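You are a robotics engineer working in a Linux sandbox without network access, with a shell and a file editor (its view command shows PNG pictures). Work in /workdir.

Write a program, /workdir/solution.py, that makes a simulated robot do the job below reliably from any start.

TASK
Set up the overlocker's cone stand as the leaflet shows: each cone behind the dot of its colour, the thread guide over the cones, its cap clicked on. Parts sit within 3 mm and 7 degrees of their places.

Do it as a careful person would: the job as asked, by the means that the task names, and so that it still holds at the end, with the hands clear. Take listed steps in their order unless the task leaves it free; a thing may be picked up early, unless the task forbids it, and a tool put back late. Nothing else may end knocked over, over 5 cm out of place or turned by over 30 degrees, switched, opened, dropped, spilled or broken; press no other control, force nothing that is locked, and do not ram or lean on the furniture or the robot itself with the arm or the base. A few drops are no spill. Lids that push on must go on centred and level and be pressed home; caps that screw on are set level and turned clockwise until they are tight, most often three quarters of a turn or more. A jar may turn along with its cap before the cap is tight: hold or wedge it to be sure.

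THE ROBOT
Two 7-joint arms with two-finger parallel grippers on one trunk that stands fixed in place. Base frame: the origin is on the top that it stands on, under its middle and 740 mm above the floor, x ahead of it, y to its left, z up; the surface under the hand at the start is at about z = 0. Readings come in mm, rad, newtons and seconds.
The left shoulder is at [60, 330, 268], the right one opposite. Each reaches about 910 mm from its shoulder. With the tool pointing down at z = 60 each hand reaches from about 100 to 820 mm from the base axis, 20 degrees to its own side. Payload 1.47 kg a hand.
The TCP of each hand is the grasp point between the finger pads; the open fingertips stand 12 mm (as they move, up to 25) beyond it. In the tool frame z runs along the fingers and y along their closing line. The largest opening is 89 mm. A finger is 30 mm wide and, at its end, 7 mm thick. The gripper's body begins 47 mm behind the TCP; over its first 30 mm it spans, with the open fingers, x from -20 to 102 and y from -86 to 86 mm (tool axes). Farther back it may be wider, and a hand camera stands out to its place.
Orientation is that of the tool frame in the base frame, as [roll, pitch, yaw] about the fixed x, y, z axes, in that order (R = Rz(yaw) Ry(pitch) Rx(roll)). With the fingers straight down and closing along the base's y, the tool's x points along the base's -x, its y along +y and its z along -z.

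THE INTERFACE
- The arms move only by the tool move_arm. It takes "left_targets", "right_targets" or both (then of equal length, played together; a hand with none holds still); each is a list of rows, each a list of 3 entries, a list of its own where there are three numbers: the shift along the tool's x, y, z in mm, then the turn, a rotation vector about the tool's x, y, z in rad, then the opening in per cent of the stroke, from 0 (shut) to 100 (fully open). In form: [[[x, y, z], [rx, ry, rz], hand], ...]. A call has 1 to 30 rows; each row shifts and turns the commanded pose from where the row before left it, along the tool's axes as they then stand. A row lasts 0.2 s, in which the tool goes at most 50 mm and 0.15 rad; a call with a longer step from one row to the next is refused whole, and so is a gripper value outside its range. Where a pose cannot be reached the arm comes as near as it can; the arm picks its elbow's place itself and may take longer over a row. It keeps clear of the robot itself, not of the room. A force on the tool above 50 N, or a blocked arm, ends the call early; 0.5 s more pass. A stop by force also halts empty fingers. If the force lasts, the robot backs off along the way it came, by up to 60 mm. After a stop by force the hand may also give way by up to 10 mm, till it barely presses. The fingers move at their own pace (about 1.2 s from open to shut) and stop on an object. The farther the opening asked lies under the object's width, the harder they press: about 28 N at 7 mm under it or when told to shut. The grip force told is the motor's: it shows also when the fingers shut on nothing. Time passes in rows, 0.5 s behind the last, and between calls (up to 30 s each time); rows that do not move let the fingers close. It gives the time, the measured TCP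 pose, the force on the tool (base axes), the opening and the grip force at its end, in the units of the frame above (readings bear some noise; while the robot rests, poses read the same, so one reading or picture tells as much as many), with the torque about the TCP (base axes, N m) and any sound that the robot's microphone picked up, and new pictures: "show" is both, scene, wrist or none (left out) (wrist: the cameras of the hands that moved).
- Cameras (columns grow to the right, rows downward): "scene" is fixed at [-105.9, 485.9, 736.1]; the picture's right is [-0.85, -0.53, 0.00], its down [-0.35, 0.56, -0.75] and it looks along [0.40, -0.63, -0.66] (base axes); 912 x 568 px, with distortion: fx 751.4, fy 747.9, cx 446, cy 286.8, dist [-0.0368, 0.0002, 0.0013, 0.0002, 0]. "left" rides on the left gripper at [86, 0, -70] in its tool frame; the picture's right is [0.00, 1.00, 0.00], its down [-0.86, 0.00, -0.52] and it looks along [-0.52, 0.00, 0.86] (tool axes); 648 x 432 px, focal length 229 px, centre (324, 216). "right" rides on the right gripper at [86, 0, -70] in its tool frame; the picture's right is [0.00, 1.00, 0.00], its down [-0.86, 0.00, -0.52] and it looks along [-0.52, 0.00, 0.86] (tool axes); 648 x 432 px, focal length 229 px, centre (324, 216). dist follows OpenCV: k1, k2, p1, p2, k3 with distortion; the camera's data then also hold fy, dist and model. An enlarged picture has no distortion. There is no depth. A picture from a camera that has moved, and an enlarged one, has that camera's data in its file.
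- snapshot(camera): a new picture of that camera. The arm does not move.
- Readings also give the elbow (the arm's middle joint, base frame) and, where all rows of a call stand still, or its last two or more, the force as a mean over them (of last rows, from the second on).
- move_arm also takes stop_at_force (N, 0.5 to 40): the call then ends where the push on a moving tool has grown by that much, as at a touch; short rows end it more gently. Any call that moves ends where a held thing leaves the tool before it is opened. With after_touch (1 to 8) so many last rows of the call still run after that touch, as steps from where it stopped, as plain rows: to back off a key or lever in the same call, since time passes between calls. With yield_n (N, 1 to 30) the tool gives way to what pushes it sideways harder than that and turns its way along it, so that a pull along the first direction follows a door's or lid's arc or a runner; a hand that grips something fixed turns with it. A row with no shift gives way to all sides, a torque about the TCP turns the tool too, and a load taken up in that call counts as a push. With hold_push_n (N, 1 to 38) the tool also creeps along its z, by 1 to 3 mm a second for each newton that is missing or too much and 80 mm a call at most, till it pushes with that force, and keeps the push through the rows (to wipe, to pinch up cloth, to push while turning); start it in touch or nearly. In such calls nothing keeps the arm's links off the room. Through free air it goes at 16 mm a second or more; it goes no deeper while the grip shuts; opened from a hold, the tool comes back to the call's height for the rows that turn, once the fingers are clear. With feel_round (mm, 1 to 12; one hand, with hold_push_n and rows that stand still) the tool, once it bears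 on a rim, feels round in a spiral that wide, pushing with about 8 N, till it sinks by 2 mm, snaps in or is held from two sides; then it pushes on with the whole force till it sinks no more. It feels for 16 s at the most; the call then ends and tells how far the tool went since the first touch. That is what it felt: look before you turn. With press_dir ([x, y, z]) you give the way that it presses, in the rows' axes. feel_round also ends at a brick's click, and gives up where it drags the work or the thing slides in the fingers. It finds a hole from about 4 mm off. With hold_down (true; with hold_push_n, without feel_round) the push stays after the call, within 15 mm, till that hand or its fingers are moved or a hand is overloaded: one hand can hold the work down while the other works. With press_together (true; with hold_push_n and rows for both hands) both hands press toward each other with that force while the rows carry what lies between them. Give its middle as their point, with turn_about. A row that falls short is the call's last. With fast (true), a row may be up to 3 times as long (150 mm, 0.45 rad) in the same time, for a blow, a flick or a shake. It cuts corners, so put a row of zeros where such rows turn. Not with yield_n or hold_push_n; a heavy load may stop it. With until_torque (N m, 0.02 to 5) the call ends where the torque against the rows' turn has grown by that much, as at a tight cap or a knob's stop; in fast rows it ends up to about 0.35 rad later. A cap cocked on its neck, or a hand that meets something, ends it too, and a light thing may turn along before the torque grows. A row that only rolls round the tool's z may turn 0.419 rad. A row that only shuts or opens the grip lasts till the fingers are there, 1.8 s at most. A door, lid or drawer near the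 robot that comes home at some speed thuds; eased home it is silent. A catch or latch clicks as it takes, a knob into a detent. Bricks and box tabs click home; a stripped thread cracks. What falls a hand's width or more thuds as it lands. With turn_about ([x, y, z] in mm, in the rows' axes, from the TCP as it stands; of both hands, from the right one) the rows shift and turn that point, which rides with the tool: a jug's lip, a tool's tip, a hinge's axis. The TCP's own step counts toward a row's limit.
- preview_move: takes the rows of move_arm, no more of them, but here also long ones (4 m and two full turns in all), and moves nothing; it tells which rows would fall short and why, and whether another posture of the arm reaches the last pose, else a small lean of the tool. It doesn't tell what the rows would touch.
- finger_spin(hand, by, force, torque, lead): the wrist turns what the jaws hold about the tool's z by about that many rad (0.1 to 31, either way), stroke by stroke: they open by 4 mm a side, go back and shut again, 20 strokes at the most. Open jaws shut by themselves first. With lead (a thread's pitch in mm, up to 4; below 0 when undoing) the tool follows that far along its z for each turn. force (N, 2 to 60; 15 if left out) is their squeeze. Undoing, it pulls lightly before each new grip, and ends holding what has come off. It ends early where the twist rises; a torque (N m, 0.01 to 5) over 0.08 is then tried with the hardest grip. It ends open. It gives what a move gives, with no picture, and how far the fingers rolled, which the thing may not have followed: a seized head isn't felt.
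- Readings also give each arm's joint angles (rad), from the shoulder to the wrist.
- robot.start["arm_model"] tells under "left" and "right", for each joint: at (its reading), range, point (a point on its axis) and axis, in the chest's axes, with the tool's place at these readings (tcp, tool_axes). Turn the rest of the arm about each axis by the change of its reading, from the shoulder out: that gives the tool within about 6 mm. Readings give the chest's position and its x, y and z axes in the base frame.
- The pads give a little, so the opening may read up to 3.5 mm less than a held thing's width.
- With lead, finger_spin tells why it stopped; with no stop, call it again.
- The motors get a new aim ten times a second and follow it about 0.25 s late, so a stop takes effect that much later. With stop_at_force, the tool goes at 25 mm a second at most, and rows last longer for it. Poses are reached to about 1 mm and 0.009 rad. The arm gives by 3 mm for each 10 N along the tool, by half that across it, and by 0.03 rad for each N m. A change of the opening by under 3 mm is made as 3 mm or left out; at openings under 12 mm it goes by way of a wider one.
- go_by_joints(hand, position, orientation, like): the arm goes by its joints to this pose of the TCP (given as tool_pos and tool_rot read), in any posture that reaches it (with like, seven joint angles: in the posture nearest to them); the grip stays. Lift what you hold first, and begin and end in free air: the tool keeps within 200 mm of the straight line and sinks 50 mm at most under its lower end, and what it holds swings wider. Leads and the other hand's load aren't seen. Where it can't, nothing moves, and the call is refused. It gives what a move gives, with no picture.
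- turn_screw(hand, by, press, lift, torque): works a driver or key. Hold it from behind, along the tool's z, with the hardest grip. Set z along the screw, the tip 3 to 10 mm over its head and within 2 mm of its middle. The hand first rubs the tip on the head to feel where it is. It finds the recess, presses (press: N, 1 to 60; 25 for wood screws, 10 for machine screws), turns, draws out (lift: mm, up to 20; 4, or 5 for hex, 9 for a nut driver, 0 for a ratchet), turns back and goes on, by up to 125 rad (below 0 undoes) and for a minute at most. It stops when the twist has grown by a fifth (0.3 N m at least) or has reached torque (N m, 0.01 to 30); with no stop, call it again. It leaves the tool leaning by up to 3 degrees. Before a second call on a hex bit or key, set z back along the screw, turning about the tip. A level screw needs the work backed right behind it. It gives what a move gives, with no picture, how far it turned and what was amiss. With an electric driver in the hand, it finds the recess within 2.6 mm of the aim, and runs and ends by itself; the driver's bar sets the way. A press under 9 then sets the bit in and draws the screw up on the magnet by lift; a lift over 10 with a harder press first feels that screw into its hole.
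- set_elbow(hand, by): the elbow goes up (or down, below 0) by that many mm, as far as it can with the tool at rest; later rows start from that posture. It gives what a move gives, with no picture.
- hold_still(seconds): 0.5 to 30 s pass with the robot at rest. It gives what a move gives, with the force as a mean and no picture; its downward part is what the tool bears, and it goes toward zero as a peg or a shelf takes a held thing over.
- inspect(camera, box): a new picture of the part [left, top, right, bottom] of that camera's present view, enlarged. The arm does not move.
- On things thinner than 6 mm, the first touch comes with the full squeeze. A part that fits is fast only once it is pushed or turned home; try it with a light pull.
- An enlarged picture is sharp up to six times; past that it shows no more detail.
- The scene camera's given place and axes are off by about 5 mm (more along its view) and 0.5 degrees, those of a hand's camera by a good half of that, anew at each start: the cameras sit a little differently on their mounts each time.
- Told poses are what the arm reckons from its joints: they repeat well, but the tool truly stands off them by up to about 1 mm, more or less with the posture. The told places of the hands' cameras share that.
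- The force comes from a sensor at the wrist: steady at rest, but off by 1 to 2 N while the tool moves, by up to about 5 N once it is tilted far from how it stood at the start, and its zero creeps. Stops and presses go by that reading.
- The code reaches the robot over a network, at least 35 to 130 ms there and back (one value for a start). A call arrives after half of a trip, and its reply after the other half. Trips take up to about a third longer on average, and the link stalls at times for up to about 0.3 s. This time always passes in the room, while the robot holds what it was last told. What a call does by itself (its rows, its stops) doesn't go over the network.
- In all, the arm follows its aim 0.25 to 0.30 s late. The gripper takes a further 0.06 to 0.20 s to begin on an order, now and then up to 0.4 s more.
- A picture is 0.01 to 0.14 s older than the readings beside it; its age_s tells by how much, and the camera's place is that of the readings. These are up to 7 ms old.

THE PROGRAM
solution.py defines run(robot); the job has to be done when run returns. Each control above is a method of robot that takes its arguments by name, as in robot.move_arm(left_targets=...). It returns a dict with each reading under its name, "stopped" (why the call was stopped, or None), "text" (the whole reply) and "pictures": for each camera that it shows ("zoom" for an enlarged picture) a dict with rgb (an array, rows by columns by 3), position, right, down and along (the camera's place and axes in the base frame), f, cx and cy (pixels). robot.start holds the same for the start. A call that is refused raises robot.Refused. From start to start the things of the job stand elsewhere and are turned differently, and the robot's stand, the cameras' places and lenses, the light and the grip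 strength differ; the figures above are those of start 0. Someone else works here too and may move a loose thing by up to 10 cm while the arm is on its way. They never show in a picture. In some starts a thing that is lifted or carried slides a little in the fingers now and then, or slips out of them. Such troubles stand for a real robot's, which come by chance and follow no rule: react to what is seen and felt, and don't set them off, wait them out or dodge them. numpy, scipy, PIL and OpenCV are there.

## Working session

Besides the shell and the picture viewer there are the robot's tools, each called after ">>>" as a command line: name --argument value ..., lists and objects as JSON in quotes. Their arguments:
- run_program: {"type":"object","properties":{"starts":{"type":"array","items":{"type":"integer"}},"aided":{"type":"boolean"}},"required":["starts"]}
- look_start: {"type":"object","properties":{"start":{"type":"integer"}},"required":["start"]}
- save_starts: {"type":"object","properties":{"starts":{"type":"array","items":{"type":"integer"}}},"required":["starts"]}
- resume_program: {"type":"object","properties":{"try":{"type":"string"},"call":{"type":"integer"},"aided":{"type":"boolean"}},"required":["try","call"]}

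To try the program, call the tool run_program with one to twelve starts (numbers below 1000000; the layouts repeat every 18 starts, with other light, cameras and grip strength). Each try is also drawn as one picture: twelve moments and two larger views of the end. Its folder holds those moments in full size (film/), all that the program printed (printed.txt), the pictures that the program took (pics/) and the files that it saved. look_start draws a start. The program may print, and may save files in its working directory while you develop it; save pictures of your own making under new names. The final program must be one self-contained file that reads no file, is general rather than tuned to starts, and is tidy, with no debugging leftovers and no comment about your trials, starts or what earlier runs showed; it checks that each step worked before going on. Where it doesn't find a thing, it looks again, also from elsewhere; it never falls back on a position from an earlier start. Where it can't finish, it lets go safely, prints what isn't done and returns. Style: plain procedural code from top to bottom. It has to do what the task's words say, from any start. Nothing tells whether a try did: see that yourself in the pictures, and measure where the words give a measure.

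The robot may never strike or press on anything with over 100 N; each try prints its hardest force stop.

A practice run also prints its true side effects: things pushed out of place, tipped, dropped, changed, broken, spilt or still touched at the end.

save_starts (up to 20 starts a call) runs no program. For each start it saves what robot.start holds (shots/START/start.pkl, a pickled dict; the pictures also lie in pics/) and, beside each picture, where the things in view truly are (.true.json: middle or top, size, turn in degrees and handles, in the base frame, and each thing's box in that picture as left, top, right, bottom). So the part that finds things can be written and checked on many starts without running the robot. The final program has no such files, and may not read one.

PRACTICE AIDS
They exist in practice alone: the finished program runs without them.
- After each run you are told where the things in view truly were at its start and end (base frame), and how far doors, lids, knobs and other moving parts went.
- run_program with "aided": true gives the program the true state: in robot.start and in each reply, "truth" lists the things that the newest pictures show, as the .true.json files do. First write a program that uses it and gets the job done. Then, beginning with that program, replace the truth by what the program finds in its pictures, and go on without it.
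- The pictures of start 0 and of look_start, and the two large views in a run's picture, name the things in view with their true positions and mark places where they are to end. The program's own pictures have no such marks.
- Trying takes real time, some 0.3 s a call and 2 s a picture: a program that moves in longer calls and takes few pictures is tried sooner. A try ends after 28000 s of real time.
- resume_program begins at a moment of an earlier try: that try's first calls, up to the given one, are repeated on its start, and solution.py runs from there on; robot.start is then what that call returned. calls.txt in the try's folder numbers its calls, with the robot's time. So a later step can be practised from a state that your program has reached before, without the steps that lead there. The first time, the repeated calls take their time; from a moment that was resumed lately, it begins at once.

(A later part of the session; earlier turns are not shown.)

```bash
cd /workdir; cat src/c2_find.py
```

```text
# ---------------------------------------------------------------- finding things by their colour

CELL = 3.0                                  # the table is searched in squares of this size

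# The lowest and the highest redness, blueness and brightness of each tint, against white.
TINTS = {
    'white': ((-0.13, -0.07, -0.65), (0.07, 0.18, 9)),
    'steel': ((-0.14, -0.07, -1.6), (0.2, 0.25, 9)),
    'dark': ((-0.14, -0.11, -9), (0.14, 0.3, -0.55)),
    'olive': ((-0.45, -0.26, -9), (-0.15, 0, -0.1)),
    'table': ((0.01, -0.35, -9), (0.2, -0.06, 9)),
    'wood': ((0.12, -0.55, -9), (0.33, -0.18, 9)),
    'orange': ((0.27, -9, -9), (0.8, -0.3, 9)),
    'red': ((0.85, -0.3, -9), (9, 9, 9)),
    'blue': ((-0.7, 0.45, -9), (0.2, 9, 9)),
    'green': ((-9, -9, -9), (-0.6, 0, 9)),
    'yellow': ((0, -9, -9), (0.31, -0.8, 9)),
}
TINT_OF = {'mat': 'olive', 'plate': 'white', 'rack': 'wood', 'low block': 'wood', 'tall block': 'wood',
           'pin': 'steel', 'felt': 'dark', 'holder': 'orange', 'thick mast': 'steel',
           'thin mast': 'steel', 'guide': 'white', 'cap': 'dark'}

# By how much a thing may be tipped over when it is at rest.
RESTS = {'pin': [0, 1.571], 'felt': [0, 1.571], 'holder': [0, 1.692, np.pi], 'cone': [0, 1.669],
         'thick mast': [0, 1.556], 'thin mast': [0, 1.524], 'cap': [0, 1.571, np.pi]}
TOPS = {'pin': 100, 'thick mast': 165, 'thin mast': 89}         # the height of the face that shows upright steel


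def log_colours(rgb):
    """Redness, blueness and brightness, such that a change of light only adds a constant."""
    red, green, blue = np.moveaxis(np.log(rgb + np.float32(4)), -1, 0)
    return np.stack([red - green, blue - green, green], axis=-1)


def balance(job, hand, views):
    """Learns what white looks like in one camera: as the lightest patches that are not burnt out."""
    pixels = np.vstack([view.rgb[:len(view.rgb) // 2].reshape(-1, 3) for view in views])
    pixels = pixels[pixels.max(axis=1) < 250]
    lightness = pixels.min(axis=1)
    job.whites[hand] = np.median(log_colours(pixels[lightness >= np.percentile(lightness, 97)]), axis=0)
    for view in views:
        view.tints = {}


def has_tint(job, view, colours, tint):
    return cv2.inRange(colours - job.whites[view.hand], *np.array(TINTS[tint], float)) > 0


def stands_out(job, view, colours):
    """Where a picture differs from the coloured mat or table round it, or is darker than the white plate."""
    size = 1 + 2 * int(view.f / 12)
    background = log_colours(cv2.medianBlur(view.rgb, size))
    differs = np.linalg.norm((colours - background) * [1, 1, 0.8], axis=2) > 0.1
    differs = np.uint8(differs & ~has_tint(job, view, background, 'steel'))
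    darker = np.uint8(cv2.morphologyEx(colours[..., 2], cv2.MORPH_BLACKHAT, np.ones((size, size))) > 0.3)
    off_plate = np.ones_like(darker)
    blot(differs, project(view, moved(job.plate.pose, np.vstack(block(89, 307, 0, PLATE, -7))))[0])
    blot(off_plate, project(view, moved(job.plate.pose, oblong(83, 301, PLATE, -7)))[0])
    return np.where(off_plate, differs, cv2.morphologyEx(darker, cv2.MORPH_CLOSE, np.ones((size // 9, size // 9)))) > 0


def tinted(job, view, tint):
    """1 where the picture has this tint. Steel also has to stand out from what it lies on."""
    if tint not in view.tints:
        colours = log_colours(cv2.GaussianBlur(view.rgb, (0, 0), 0.7))
        mask = has_tint(job, view, colours, tint)
        if tint == 'white':                     # burnt-out and very dim pixels have no hue to go by
            mask |= view.rgb.min(axis=2) > 225
        elif tint == 'dark':
            mask |= colours[..., 2] < job.whites[view.hand][2] - 2.1
        elif tint == 'steel':
            mask &= stands_out(job, view, colours)
        view.tints[tint] = np.packbits(mask)
    return np.unpackbits(view.tints[tint], count=view.clear.size).reshape(view.clear.shape).astype(np.float32)


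def ground(job, points, margin=0.0):
    """The height of the table, or of the mat or the plate, under these points or within a margin of them."""
    heights = np.zeros(points.shape[:-1])
    for item in job.built:
        if item.kind in ('mat', 'plate'):
            (low, high), _ = SHAPES[item.kind][0]
            level = moved(inverse(item.pose), points)[..., :2]
            inside = ((level > low[2, :2] - margin) & (level < low[0, :2] + margin)).all(axis=-1)
            heights[inside] = np.maximum(heights[inside], item.pose[2, 3] + high[0, 2])
    return heights


def ground_grid(job, low, high):
    """Points all over the ground between two corners."""
    x, y = np.meshgrid(np.arange(low[0], high[0], CELL), np.arange(low[1], high[1], CELL))
    grid = np.dstack([x, y, np.zeros_like(x)])
    grid[..., 2] = ground(job, grid)
    return grid


def bare(view, known):
    """1 where a picture shows neither the hand nor one of the known things; the mat and the plate are ground."""
    clear = view.clear.copy()
    for item in known:
        for rings, _ in SHAPES[item.kind][item.kind in ('mat', 'plate'):]:
            blot(clear, project(view, moved(item.pose, np.vstack(rings)))[0])
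    return cv2.erode(clear, np.ones((2 + int(view.f / 80),) * 2))


def votes(job, views, grid, tint, heights, known=()):
    """For each point of the grid, the share of the pictures that show the tint at all these heights over it."""
    total, weight = np.zeros((2, *grid.shape[:2]), np.float32)
    for view in views:
        clear = bare(view, known)
        spots = [project(view, grid + [0, 0, height]) for height in heights]
        seen = np.min([sample(clear, pixels) for pixels, _ in spots], axis=0) * spots[0][1] ** 2
        total += seen * np.min([sample(tinted(job, view, tint), pixels) for pixels, _ in spots], axis=0)
        weight += seen
    return total / (weight + 0.02)


def room_at(job, point):
    """How far a point is inside the part of the table where loose things can be."""
    return min(cv2.pointPolygonTest(job.table, point[:2], True), point[0] + 25, job.wall - 110 - point[0],
               np.linalg.norm(list(FEET.values()) - point[:2], axis=1).min() - 60,
               np.min(np.linalg.norm(job.clutter[:, :2] - point[:2], axis=1) - 0.3 * job.clutter[:, 2], initial=999) - 3)


def resting(kind, tip):
    """The pose of a thing that rests tipped over by this angle, with its main body over the origin."""
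    pose = turn(y=tip) @ shift(*-MIDDLES[kind])
    return shift(z=-moved(pose, CORNERS[kind])[:, 2].min()) @ pose


def is_round(kind, pose):
    """Whether a thing in this pose looks the same however it is turned about the vertical."""
    return len(SHAPES[kind][0][0][0]) > 4 and bool(abs(pose[2, 2]) > 0.8)


def hunches(job, views, grid, kind, tint, tip, count):
    """The poses in which a thing's footprint best covers patches of its tint on the table."""
    rest = resting(kind, tip)
    bodies = [moved(rest, np.vstack(rings)) for rings, _ in SHAPES[kind]]
    size, height = np.linalg.norm(np.vstack(bodies)[:, :2], axis=1).max(), bodies[0][:, 2].max()
    heights = [0.2 * height, 0.85 * height] if height > 30 else [0.8 * height]
    if kind in TOPS and not tip:
        heights = [TOPS[kind]]
    shares = votes(job, views, grid, tint, heights, job.things + job.built + COLUMNS)
    half = int(size / CELL) + 5
    yaws = [0] if is_round(kind, rest) else np.arange(0, np.pi, min(0.26, 8 / size))
    flips = [0] if is_round(kind, rest) or kind in (*TOPS, 'felt') else [0, np.pi]
    if kind in COMES_IN.values():
        yaws = [heading(job.plate.pose)]        # the wooden stands lie square with the plate
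    best, best_yaw = np.zeros((2, *shares.shape), np.float32)
    for yaw in yaws:
        free = np.ones((2 * half + 1, 2 * half + 1), np.float32)
        for body in bodies:
            blot(free, moved(turn(z=yaw), body)[:, :2] / CELL + half)
        footprint, margin = 1 - free, free - cv2.erode(free, np.ones((7, 7)))
        kernel = footprint / footprint.sum() - margin / margin.sum()
        score = cv2.filter2D(shares, -1, kernel, borderType=cv2.BORDER_CONSTANT)
        best_yaw[score > best], best = yaw, np.maximum(best, score)
    peaks = np.argwhere((best == cv2.dilate(best, np.ones((11, 11)))) & (best > 0.12))
    peaks = [tuple(peak) for peak in peaks if room_at(job, grid[tuple(peak)]) > 0]
    return [shift(*grid[peak]) @ turn(z=best_yaw[peak] + flip) @ rest
            for peak in sorted(peaks, key=lambda peak: -best[peak])[:count] for flip in flips]


def homes(job, kind):
    """Where a kind of part stands in its wooden stand."""
    spots = [shift(0, y) for y in RACK] if kind == 'pin' else [shift(z=REST * (kind == 'guide'))]
    return [item.pose @ spot for item in job.built if item.kind == COMES_IN.get(kind) for spot in spots]


def is_at_home(job, item):
    return lean(item.pose) < 0.5 and any(apart(home, item.pose) < 6 for home in homes(job, item.kind))


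def is_doubtful(job, item):
    return item.score < DOUBTFUL - 0.1 * is_at_home(job, item)


def beside(job, item):
    """Everything that is known but this thing, and but the mat, which hides nothing."""
    return [other for other in job.things + job.built + COLUMNS if other is not item and other.kind != 'mat']


def inner_points(item):
    corners = moved(item.pose, np.vstack([along_edges(ring, 20)[::1 + len(ring) // 10]
                                          for ring in SHAPES[item.kind][0][0]]))
    return np.vstack([middle(item) + share * (corners - middle(item)) for share in (0.5, 0.8)])


def best_views(job, views, item):
    """The few pictures that show a good part of a thing largest."""
    points = inner_points(item)
    shares = np.array([in_sight(view, points, beside(job, item)).mean() for view in views])
    merits = shares * (shares > 0.3) * [project(view, middle(item))[1] for view in views]
    return [views[index] for index in np.argsort(merits)[::-1][:4] if merits[index] > 0.3 * merits.max()]


def fill(job, views, item):
    """How much of a thing shows its tint, 0 to 1; 1 where the pictures show too little of it to tell."""
    points, count, shown = inner_points(item), 0, []
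    for view in views:
        seen = in_sight(view, points, beside(job, item))
        count += seen.sum()
        if item.kind == 'cone':                 # its tube is of another colour
            seen &= ~is_behind(view.camera[:3, 3], points, item.pose, BODIES['cone'][1])
        shown += list(sample(tinted(job, view, item.colour or TINT_OF[item.kind]), project(view, points)[0][None])[0, seen])
    return np.mean(shown) if shown and count > 0.6 * len(points) else 1.0


def land(job, item):
    """Moves a thing up or down till it rests on what is under it. Returns by how much."""
    points = moved(item.pose, SKINS[item.kind])
    lift = -points[:, 2].min()
    for other in job.things + job.built:
        corners = moved(other.pose, CORNERS[other.kind])
        if (corners.min(axis=0) < points.max(axis=0))[:2].all() and (corners.max(axis=0) > points.min(axis=0))[:2].all():
            for planes in BODIES[other.kind]:
                x, y, z = other.pose[:3, :3] @ planes[:, :3].T
                outside = moved(inverse(other.pose), points) @ planes[:, :3].T + planes[:, 3] + 3 * np.hypot(x, y)
                upward = z > -0.01
                ways_out = -outside / np.where(upward, np.maximum(z, 0.01), z)
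                top, bottom = ways_out[:, upward].min(axis=1), ways_out[:, ~upward].max(axis=1)
                lift = top[(top > bottom) & (bottom < 15)].max(initial=lift)
    item.pose = shift(z=lift) @ item.pose
    return abs(lift)


def settle(job, views, item, span, lies_free, tilted=False):
    """Fits a thing at about the lean that it is thought to have. One that lies free must rest on something."""
    spin, others = 0.1 * (not is_round(item.kind, item.pose)), beside(job, item)
    slack = (3, 3, 4, 0.15, 0.15, spin) if tilted else (3, 3, 0.4, 0.008, 0.008, spin)
    item.score = fit(views, item, others, shift(*middle(item)), slack, (span, span, 0))
    lift = land(job, item) if lies_free else 0
    if 1 < lift < 30:
        slack = (3, 3, 0.4, 0.01 + 0.03 * tilted, 0.01 + 0.03 * tilted, spin)
        item.score = fit(views, item, others, shift(*middle(item)), slack, (2 + lift, 2 + lift, 0))
        lift = land(job, item)
    item.score *= lift < 3.5


def lay(job, rod):
    """Tips a fallen pin or mast about its middle till it rests as low as it can."""
    across = unit(np.cross(rod.pose[:3, 2], [0, 0, 1]))
    for step in (0.09, 0.02):
        trials = [thing(rod.kind, change_in(shift(*middle(rod)), (0, 0, 0, *across * step * count)) @ rod.pose)
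                  for count in range(-4, 5)]
        for trial in trials:
            land(job, trial)
        rod.pose = min(trials, key=lambda trial: middle(trial)[2]).pose


def fit_rod(job, views, rod):
    """Fits a fallen pin or mast by its tint, as its edges are faint; they only tell its two ends apart.

    Its score is how much more of it shows as steel than of the ground round it.
    """
    length, half = HANDLING[rod.kind].height, HANDLING[rod.kind].girth / 2
    ahead, aside = np.reshape(np.meshgrid(np.linspace(-0.15, 1.15, 27), [-half - 7, -half - 3, -3, 0, 3, half + 3, half + 7]), (2, -1))
    inside = (np.abs(ahead - 0.5) < 0.49) & (np.abs(aside) < half)
    known = [item for item in beside(job, rod) if TINT_OF.get(item.kind) != 'wood']
    masks = [(view, np.dstack([np.ones_like(view.clear), tinted(job, view, 'steel')]) * bare(view, known)[..., None])
             for view in views]
    for step in (4, 2.5, 1):
        lay(job, rod)
        across = unit(np.cross(rod.pose[:3, 2], [0, 0, 1]))
        points = rod.pose[:3, 3] + np.outer(ahead * length, rod.pose[:3, 2]) + np.outer(aside, across)
        frame = shift(*middle(rod)) @ turn(z=np.arctan2(across[1], across[0]))
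        motions = np.array([change_in(frame, step * np.array([0.6 * x, 1.5 * y, 0, 0, 0, 0.015 * yaw]))
                            for x in range(-4, 5) for y in range(-6, 7) for yaw in range(-4, 5)])
        tried = points @ motions[:, :3, :3].transpose(0, 2, 1) + motions[:, None, :3, 3]
        seen, shown = np.moveaxis(sum(sample(mask, project(view, tried)[0]) for view, mask in masks), 2, 0)
        shares = shown / np.maximum(seen, 1)
        scores = (shares[:, inside].sum(axis=1) / np.maximum(np.minimum(seen, 1)[:, inside].sum(axis=1), 0.8 * inside.sum())
                  - shares[:, ~inside].mean(axis=1))
        rod.pose = motions[scores.argmax()] @ rod.pose
    lay(job, rod)
    rod.score = scores.max()
    if rod.kind != 'pin' and rod.score > 0.3:
        ends = [thing(rod.kind, pose) for pose in (rod.pose, end_for_end(rod))]
        for end in ends:
            settle(job, views, end, 5, True)
        rod.pose = max(ends, key=lambda end: end.score).pose


def unsettle(job, views, item, guess):
    """Tries whether a thing leans on something instead, from several tilts; it takes a clearly better fit."""
    centre, to_beat = middle(thing(item.kind, guess)), item.score + 0.03
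    sight = views[0].camera[:3, 3] - centre
    gentle = disc(0.35 if item.kind in STANDS_ALONE else 0.15, 0)[::8]
    steep = disc(0.75, 0)[::5] if item.kind == 'felt' else []
    for tilt in [(0, 0, 0), *gentle, *steep]:
        trial = thing(item.kind, shift(*centre) @ turn(*tilt) @ shift(*-centre) @ guess)
        if np.linalg.norm(tilt) > 0.5:
            trial.pose = shift(*sight / sight[2] * 15) @ trial.pose
        settle(job, views, trial, 10, True, True)
        if 0.36 < trial.score < 0.65:
            settle(job, views, trial, 4, True, True)
        if trial.score > to_beat:
            item.pose, item.score, to_beat = trial.pose, trial.score, trial.score
        if trial.score > 0.6:
            break


def rethink(job, views, item):
    """Tries all the ways in which a stubby thing can rest where it is, and takes the one that fits best."""
    spot, to_beat = shift(*middle(item)[:2]), item.score + 0.04
    for rest in (resting(item.kind, tip) for tip in RESTS[item.kind]):
        for yaw in [0] if is_round(item.kind, rest) else np.arange(16) * np.pi / 8:
            trial = thing(item.kind, spot @ turn(z=yaw) @ rest)
            land(job, trial)
            settle(job, views, trial, 10, True)
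            if trial.score > to_beat:
                item.pose, item.score, to_beat = trial.pose, trial.score, trial.score


def is_reversed(view, cap, before):
    """Whether a cap is fitted end for end: by the hole in its foot if an end shows, or else by how it was before."""
    facing = unit(view.camera[:3, 3] - middle(cap)) @ cap.pose[:3, 2]
    if abs(facing) < 0.45:
        return cap.pose[:3, 2] @ before[:3, 2] < 0
    rings = np.stack([disc(size, HANDLING['cap'].height * (facing > 0)) for size in np.arange(4, 6.6, 0.5)], axis=1)
    pixels, scale = project(view, moved(cap.pose, rings))
    along = unit(np.roll(pixels[:, 0], 1, axis=0) - np.roll(pixels[:, 0], -1, axis=0))
    has_hole = edge_strength(view, 0.3 * scale.mean(), pixels, along[:, ::-1] * [1, -1]).max(axis=1).mean() > 0.49
    return has_hole == (facing > 0)


def is_rod(item):
    """Whether a thing is a pin or a mast that has fallen over."""
    return item.kind in TOPS and lean(item.pose) > 0.9


def credit(job, views, item):
    """How far a fit is to be believed, 0 to 1, by the tint inside it. Upright steel mirrors the ground, and is rare."""
    if item.kind in TOPS:
        return 1.0 if is_rod(item) or is_at_home(job, item) or item.pose[2, 3] > 40 else 0.85
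    return np.sqrt(fill(job, views, item))


def overlap(item, other):
    least = 25 if item.kind == other.kind else 0 if other.kind == 'pin' and lean(other.pose) < 0.1 else 10
    return np.linalg.norm(middle(item) - middle(other)) < least


def find(job, views, grid, kind, colour=None, wanted=1, places=()):
    """Up to `wanted` things of one kind that the pictures show and that are not known yet.

    They are looked for at the given places, and, until enough are found for sure, all over the grid.
    """
    known = [item for item in job.things + job.built if (item.kind in HANDLING) == (kind in HANDLING)]
    found = []
    for anywhere in (False, True):
        poses = places if not anywhere else [
            pose for tip in RESTS.get(kind, [0])
            for pose in hunches(job, views, grid, kind, colour or TINT_OF[kind], tip, wanted + (7 if kind in TOPS and tip else 3))]
        trials = [thing(kind, pose, colour) for pose in poses]
        shown = [(item, near, item.pose) for item in trials if (near := best_views(job, views, item))]
        lie_free = anywhere and kind in HANDLING
        for item, near, _ in shown:
            if is_rod(item):
                fit_rod(job, near, item)
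            else:
                settle(job, near, item, 12, lie_free)
        for item, near, guess in shown:
            may_lean = lie_free and kind not in TOPS and (kind != 'felt' or lean(guess) < 0.9)
            if may_lean and not any(other.score > 0.52 and overlap(item, other) for other in trials):
                unsettle(job, near, item, guess)
        for item, near, _ in shown:
            item.score *= 0.7 ** sum(overlap(item, other) and item.pose[:3, 2] @ other.pose[:3, 2] > 0.85
                                     for other in job.refuted)
            item.score *= 1 if room_at(job, middle(item)) > (45 if is_rod(item) else 5) else 0.5
            item.score *= credit(job, near, item)
        for item in sorted(trials, key=lambda item: -item.score):
            if item.score > (0.3 if kind in HANDLING else 0.12) and not any(overlap(item, other) for other in known + found):
                found.append(item)
        if sum(not is_doubtful(job, item) for item in found) >= wanted:
            break
    return sorted(found, key=lambda item: is_doubtful(job, item))[:wanted]
```

```bash
cd /workdir; cat src/d_plan.py
```

```text
# ---------------------------------------------------------------- choosing how to take and place a part

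POST = np.vstack([disc(1, z) for z in range(0, 331, 30)])


def take_stock(job):
    """Gathers the points that the hands keep clear of."""
    job.skins = [(item, moved(item.pose, SKINS[item.kind])) for item in job.things + job.built if item.kind != 'mat']
    job.tallest = max([points[:, 2].max() for _, points in job.skins] + [150.0])


def obstacles(job, hand, pose, without):
    """The points of everything near a pose, and those of what the robot stands on."""
    points = np.vstack([points for item, points in job.skins if item is not without] + [job.clutter])
    sizes = {'left': 125, 'right': 125, 'trunk': 75, hand: 62}
    bases = np.vstack([POST * [size, size, 1] + [*FEET[name], 0] for name, size in sizes.items()])
    return [group[np.linalg.norm(group[:, :2] - pose[:2, 3], axis=1) < 300] for group in (points, bases)]


def hand_clearances(tool, opening, tip, points):
    """The gaps between the points and the hand's pieces, each taken with all that lies behind it."""
    half = opening / 2
    # lowest x, highest x, half width in y, front z
    pieces = np.array([[-15, 15, half + 8, tip], [-15, 15, half + 15, tip - 8], [-18, 18, half + 28, -15],
                       [-18, 18, half + 44, -35], [-22, 102, 50, -47], [-56, 102, 55, -77]]).T[:, :, None]
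    x, y, z = moved(inverse(tool), points).T
    outside = np.maximum([np.maximum(pieces[0] - x, x - pieces[1]), np.abs(y) - pieces[2], z - pieces[3]], 0)
    return np.linalg.norm(outside, axis=0).min(axis=1, initial=100)


def grips(kind, pose, askew):
    """Poses of the tool in a part's frame. The hand is in line with the part, or else askew."""
    handling, upright, upended = HANDLING[kind], lean(pose) < 0.9, lean(pose) > 2.3
    pinch = DOWN @ shift(z=-fingertips(handling.width))
    over = shift(z=handling.height) @ turn(x=np.pi)
    frames = [over] if upended else [np.eye(4)] + [turn(z=np.pi)] * (handling.sides == 1)
    # The fingertips reach past the part's axis, but their corners stay off the ground both while it
    # lies and while it stands. A cap that has rolled up to the mat is taken from above the mat's edge.
    if not askew:
        options = [(0, 0)] if upright else []
    elif upright:
        options = [(pitch, 9) for pitch in (0.3, 0.55, 0.8) if kind in STANDS_ALONE]
    else:
        options = [(pitch, min(9, handling.girth / 2 - 1.2 - 15 * abs(np.cos(pitch))))
                   for pitch in (0.55, 0.8, 1.05, 1.3, 1.57, 1.85, 2.1)]
        options += {'cap': [(1.57, 1.8)], 'felt': [(1.05, 0)]}.get(kind, [])
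    for pitch, beyond in options:
        height = max(0.5, handling.tips - 2 * pitch if upright else handling.waist) + 15 * np.sin(pitch)
        for sign, frame in product((1, -1) if pitch else (0,), frames):
            yield frame @ shift(-sign * beyond, 0, height) @ turn(y=sign * pitch) @ pinch
    # A stubby part that is hemmed in can also be lifted out by its upturned foot, or by its two ends.
    if askew and upended and kind in ('holder', 'cap'):
        yield shift(z=13) @ turn(x=np.pi) @ pinch
    elif askew and not upright and kind in ('holder', 'cap'):
        for beyond in (7, -0.15 * handling.girth):
            yield shift(0, beyond, handling.height / 2) @ turn(x=np.pi / 2) @ pinch


def hang_of(grip):
    return max(25.0, np.linalg.norm(grip[:3, 3]))


def is_off_the_ground(job, tool, opening, tip):
    corners = moved(tool, np.vstack([oblong(30, 14, tip), oblong(30, opening + 15, tip - 0.5),
                                     oblong(143, 100, -45, 32.5), oblong(162, 110, -80, 23)]))
    return (corners[:, 2] > ground(job, corners, 2.5) - 0.5).all()


def stances(job, hand, kind, pose, grip, without=None, near=None):
    """The best way in each of the arm's two postures to hold a part that is at this pose.

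    With `near`, only ways in which the tool is turned about like that pose count.
    """
    handling = HANDLING[kind]
    points, bases = obstacles(job, hand, pose, without)
    # What a part rests on, or an upright one sits round, stays between the fingers.
    x, y, z = moved(inverse(pose), points).T
    off_axis = np.hypot(x, y) - handling.width / 2
    between = off_axis < 6 if lean(pose) < 0.1 else (off_axis < 1) & (z < 5) & (lean(pose) < 0.9)
    around_it = np.vstack([points[~between], bases])
    tall = points[points[:, 2] > 60]
    tip = fingertips(handling.width)
    # A round part that lies is taken with the closing line about level.
    first = np.arctan2(pose[2, 1], pose[2, 0]) if not handling.sides and abs(pose[2, 2]) < 0.8 else 0
    best = {}
    for spin in first + np.linspace(0, 2 * np.pi, handling.sides or 36, endpoint=False):
        tool = pose @ turn(z=spin) @ grip
        if tool[2, 2] > -0.4 or abs(tool[2, 1]) > 0.55 or near is not None and np.abs(tool - near)[:3, :3].max() > 0.45:
            continue
        arms = [(flipped, arm, high) for flipped in (False, True) if (arm := posture(hand, tool, flipped))
                and (high := posture(hand, raised(job, tool, hang_of(grip)), flipped))]
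        way_down = [shift(z=z) @ tool for z in (0, 30, 60, 100, 150)[:1 if tool[2, 2] < -0.98 else 5]]
        for opening in (handling.wide, handling.narrow) if arms else ():
            gaps = np.min([hand_clearances(above, opening, tip, around_it) for above in way_down], axis=0)
            if gaps.min() > (4 if opening == handling.wide else 1) and is_off_the_ground(job, tool, opening, tip):
                break
        else:
            continue
        for flipped, arm, high in arms:
            joints = arm.wrist - np.outer([0, 70, 140], arm.forearm)
            room = np.r_[gaps, np.linalg.norm(tall[:, None] - joints, axis=2).min(initial=arm.wrist[2]) - 55]
            roll = arm.angles[6]
            cost = (np.sum(12 / room) + 6 * (opening == handling.narrow) + flipped * (1 + 7 * (radius(hand, tool) > 280))
                    + (max(0, 270 - radius(OTHER[hand], tool)) / 20) ** 2
                    + (max(0, high.span - 560) / 20) ** 2 + (max(0, 200 - arm.span) / 12) ** 2
                    + (3 * max(0, abs(roll) - 2.2)) ** 2 + 0.2 * abs(roll - job.now[hand + '_joint angles'][6])
                    + 20 * (np.pi - lean(tool)) ** 2 + 40 * abs(tool[2, 1]) * (lean(pose) > 0.9))
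            cost += 40 * sum((hand, flipped) == arm_barred and apart(tool, barred) < 25
                             and np.abs(tool - barred)[:3, :3].max() < 0.4 for arm_barred, barred in job.barred)
            has_room = room.min() > 1 and max(tool[0, 3], arm.wrist[0] - 50) < job.wall - 140
            if has_room and (flipped not in best or cost < best[flipped].cost):
                best[flipped] = SimpleNamespace(cost=cost, tool=tool, spin=spin, flipped=flipped, opening=opening)
    return best


def stands_up(kind, grip):
    """Whether a part can be stood on the mat in this grip."""
    return kind in STANDS_ALONE and grip[2, 2] < -0.45


def clear_places(job, plan, rests, seat):
    """Poses that have room for a part, the handiest first: in its wooden stand, or on the mat in one of these rests."""
    kind, others = plan.item.kind, [(item, points) for item, points in job.skins if item is not plan.item]
    length, width, top = CORNERS['mat'].max(axis=0) - [38, 38, 0]
    spots = moved(job.mat.pose, [[x, y, top] for x in np.linspace(-length, length, 7) for y in np.linspace(-width, width, 25)])
    taken = KDTree(np.vstack([points[:, :2] for _, points in others]))
    detour = sum(np.linalg.norm(spots[:, :2] - pose[:2, 3], axis=1) for pose in (plan.item.pose, seat))
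    spots = spots[np.argsort(detour / 20 - np.minimum(taken.query(spots[:, :2])[0], 70))]
    poses = [home for home in homes(job, kind)
             if kind in TOPS and job.tries < 5 and all(apart(home, item.pose) > 10 for item in job.things)]
    for pose in [shift(*spot) @ rest for spot in [*spots[:12], *spots[12::3]] for rest in rests]:
        points = moved(pose, SKINS[kind][::3])
        if taken.query(points[:, :2])[0].min() > 12 and np.ptp(ground(job, points)) < 1:
            poses.append(pose)
    for pose in poses:
        if put := stances(job, plan.hand, kind, pose, plan.grip, plan.item).get(plan.take.flipped):
            yield pose, put


def rests_in(kind, grip):
    """The ways in which a part can be put on the mat in this grip."""
    if stands_up(kind, grip):
        return [np.eye(4)]
    if grip[2, 2] > 0.98:
        return [resting(kind, np.pi)]
    tips = [0] if kind == 'guide' else [tip for tip in RESTS[kind] if 1 < tip < 2 and kind != 'felt']
    return [turn(z=yaw) @ resting(kind, tip) for tip in tips for yaw in np.arange(8) * np.pi / 4]


def stopover(job, plan, seat):
    """A clear place on the mat to set a part down, from where it can go on; None if there is none."""
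    options = []
    for pose, put in clear_places(job, plan, rests_in(plan.item.kind, plan.grip), seat):
        onward = plan_part(job, [thing(plan.item.kind, pose, score=1)], seat, plan.stops - 1)
        if onward:
            options.append((put.cost + onward.cost, pose))
        if len(options) * plan.stops ** 2 >= 4:
            break
    return min(options, key=lambda option: option[0], default=(0, None))[1]


def ways(job, items, seat, askew):
    """All ways to take one of these like things, each with the stance at the seat if it gets there."""
    plans, puts = [], {}
    either_way = [(item, end_for_end(item)) for item in items if item.kind in ('pin', 'felt') and lean(item.pose) > 0.9]
    for item, pose in [(item, item.pose) for item in items] + either_way:
        kind = item.kind
        for hand, grip in product(SHOULDERS, grips(kind, pose, askew)):
            for take in stances(job, hand, kind, pose, grip, item).values():
                key = hand, grip.tobytes()
                if key not in puts and not (askew and kind in STANDS_ALONE):
                    puts[key] = stances(job, hand, kind, seat @ shift(z=HANDLING[kind].short), grip, item)
                put = puts.get(key, {}).get(take.flipped)
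                stops = 0 if put else 1 if stands_up(kind, grip) or kind not in STANDS_ALONE else 2 + (grip[2, 2] > 0.98)
                cost = (take.cost + (put.cost if put else 70 * stops) + 6 * (job.at_work != {hand})
                        + 5 * (take.flipped != is_flipped(job, hand)) + 200 * max(0, DOUBTFUL - item.score))
                plans.append(SimpleNamespace(cost=cost, item=item, pose=pose, hand=hand, grip=grip, take=take, put=put,
                                             stops=stops))
    return plans


def plan_part(job, items, seat, stops=3):
    """The cheapest plan to bring one of these like things to the seat with at most so many stops, or None.

    The wrist cannot turn over with a load. A thing that cannot be taken in a way that reaches the
    seat gets a plan with no `put` but a `stop`: a better place, where it is set down first.
    """
    plans = ways(job, items, seat, False)
    if not any(plan.cost < 60 for plan in plans) and (stops or items and items[0].kind not in STANDS_ALONE):
        plans += ways(job, items, seat, True)
    for plan in sorted((plan for plan in plans if plan.cost < 260), key=lambda plan: plan.cost):
        plan.stop = stopover(job, plan, seat) if 0 < plan.stops <= stops else None
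        if plan.put or plan.stop is not None:
            return plan
    return None


def plan_clearing(job, items):
    """A plan to set aside a loose part that keeps the hands from these things; None if that would not help."""
    def gap(other):
        return min((np.linalg.norm(middle(item) - middle(other)) for item in items), default=np.inf)

    things = job.things
    near = sorted((other for other in things if other.kind in STANDS_ALONE and 0 < gap(other) < 150), key=gap)
    job.things = [other for other in things if all(other is not neighbour for neighbour in near)]
    take_stock(job)
    helps = near and plan_part(job, items, job.seat)
    job.things = things
    take_stock(job)
    for other in near if helps else ():
        for plan in sorted(ways(job, [other], other.pose, False), key=lambda plan: plan.cost):
            for pose, _ in clear_places(job, plan, [np.eye(4)], other.pose):
                if gap(thing(other.kind, pose)) > 160:
                    plan.put, plan.stop = None, pose
                    return plan
    return None


def plan_drag(job, item):
    """How a corner of the shut fingertips in a hemmed-in felt's hole can draw it to where it can be taken, or None."""
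    points, _ = obstacles(job, 'left', item.pose, item)
    under = (np.linalg.norm(points[:, :2] - middle(item)[:2], axis=1) < 25) & (points[:, 2] < middle(item)[2] + 6)
    higher = KDTree(points[points[:, 2] > points[under, 2].max(initial=item.pose[2, 3]) + 3, :2])
    pokes = [shift(z=HANDLING['felt'].height) @ turn(0.35 * side, pitch) @ DOWN
             @ shift(15 * np.sign(pitch), 6 * side, -fingertips(0)) for pitch in (0.35, -0.35, 0.55) for side in (1, -1)]
    starts = [(hand, stance) for hand in SHOULDERS for poke in pokes
              for stance in stances(job, hand, 'fingertips', item.pose, poke, item).values()]
    for way in np.vstack([disc(size, 0)[::5] for size in (30, 45, 65)]):
        path = middle(item) + np.outer([0.3, 0.6, 1], way)
        options = [SimpleNamespace(cost=stance.cost, hand=hand, take=stance, way=way) for hand, stance in starts
                   if hand_clearances(shift(*way) @ stance.tool, 0, fingertips(0), points).min() > 3]
        goal = thing('felt', shift(*way) @ item.pose, score=1)
        if options and higher.query(path[:, :2])[0].min() > 26 and plan_part(job, [goal], job.seat):
            return min(options, key=lambda option: option.cost)
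    return None


def plan_shove(job, item):
    """How the shut fingertips can push a fallen part into the open, or None. A felt on its edge is pushed over."""
    points, _ = obstacles(job, 'left', item.pose, item)
    own, others, is_felt = moved(item.pose, SKINS[item.kind]), KDTree(points), item.kind == 'felt'
    centre, options = middle(item), []
    for way in np.outer([1, -1], unit(item.pose[:3, 2] * [1, 1, 0])) if is_felt else disc(1, 0)[::2]:
        if room_at(job, centre + 60 * way) < 20 or ground(job, centre[None] + 30 * way) > own[:, 2].min() + 3:
            continue
        room = np.mean([min(30, others.query(own + size * way)[0].min()) for size in (10, 20, 30, 45)])
        behind = np.max((centre - own[np.abs(np.cross(own - centre, way)[:, 2]) < 16]) @ way) + 19
        start = shift(*centre - behind * way + [0, 0, 22 if is_felt else 11])
        for hand, pitch in product(SHOULDERS, (0, 0.3, -0.3)):
            for stance in stances(job, hand, 'fingertips', start, turn(y=pitch) @ DOWN @ shift(z=-fingertips(0)), item).values():
                if all(hand_clearances(shift(*size * way) @ stance.tool, 0, fingertips(0), points).min() > 3
                       for size in (18, 36, 55)):
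                    options.append(SimpleNamespace(cost=stance.cost - 3 * room, hand=hand, take=stance, way=55 * way))
    return min(options, key=lambda option: option.cost, default=None)
```

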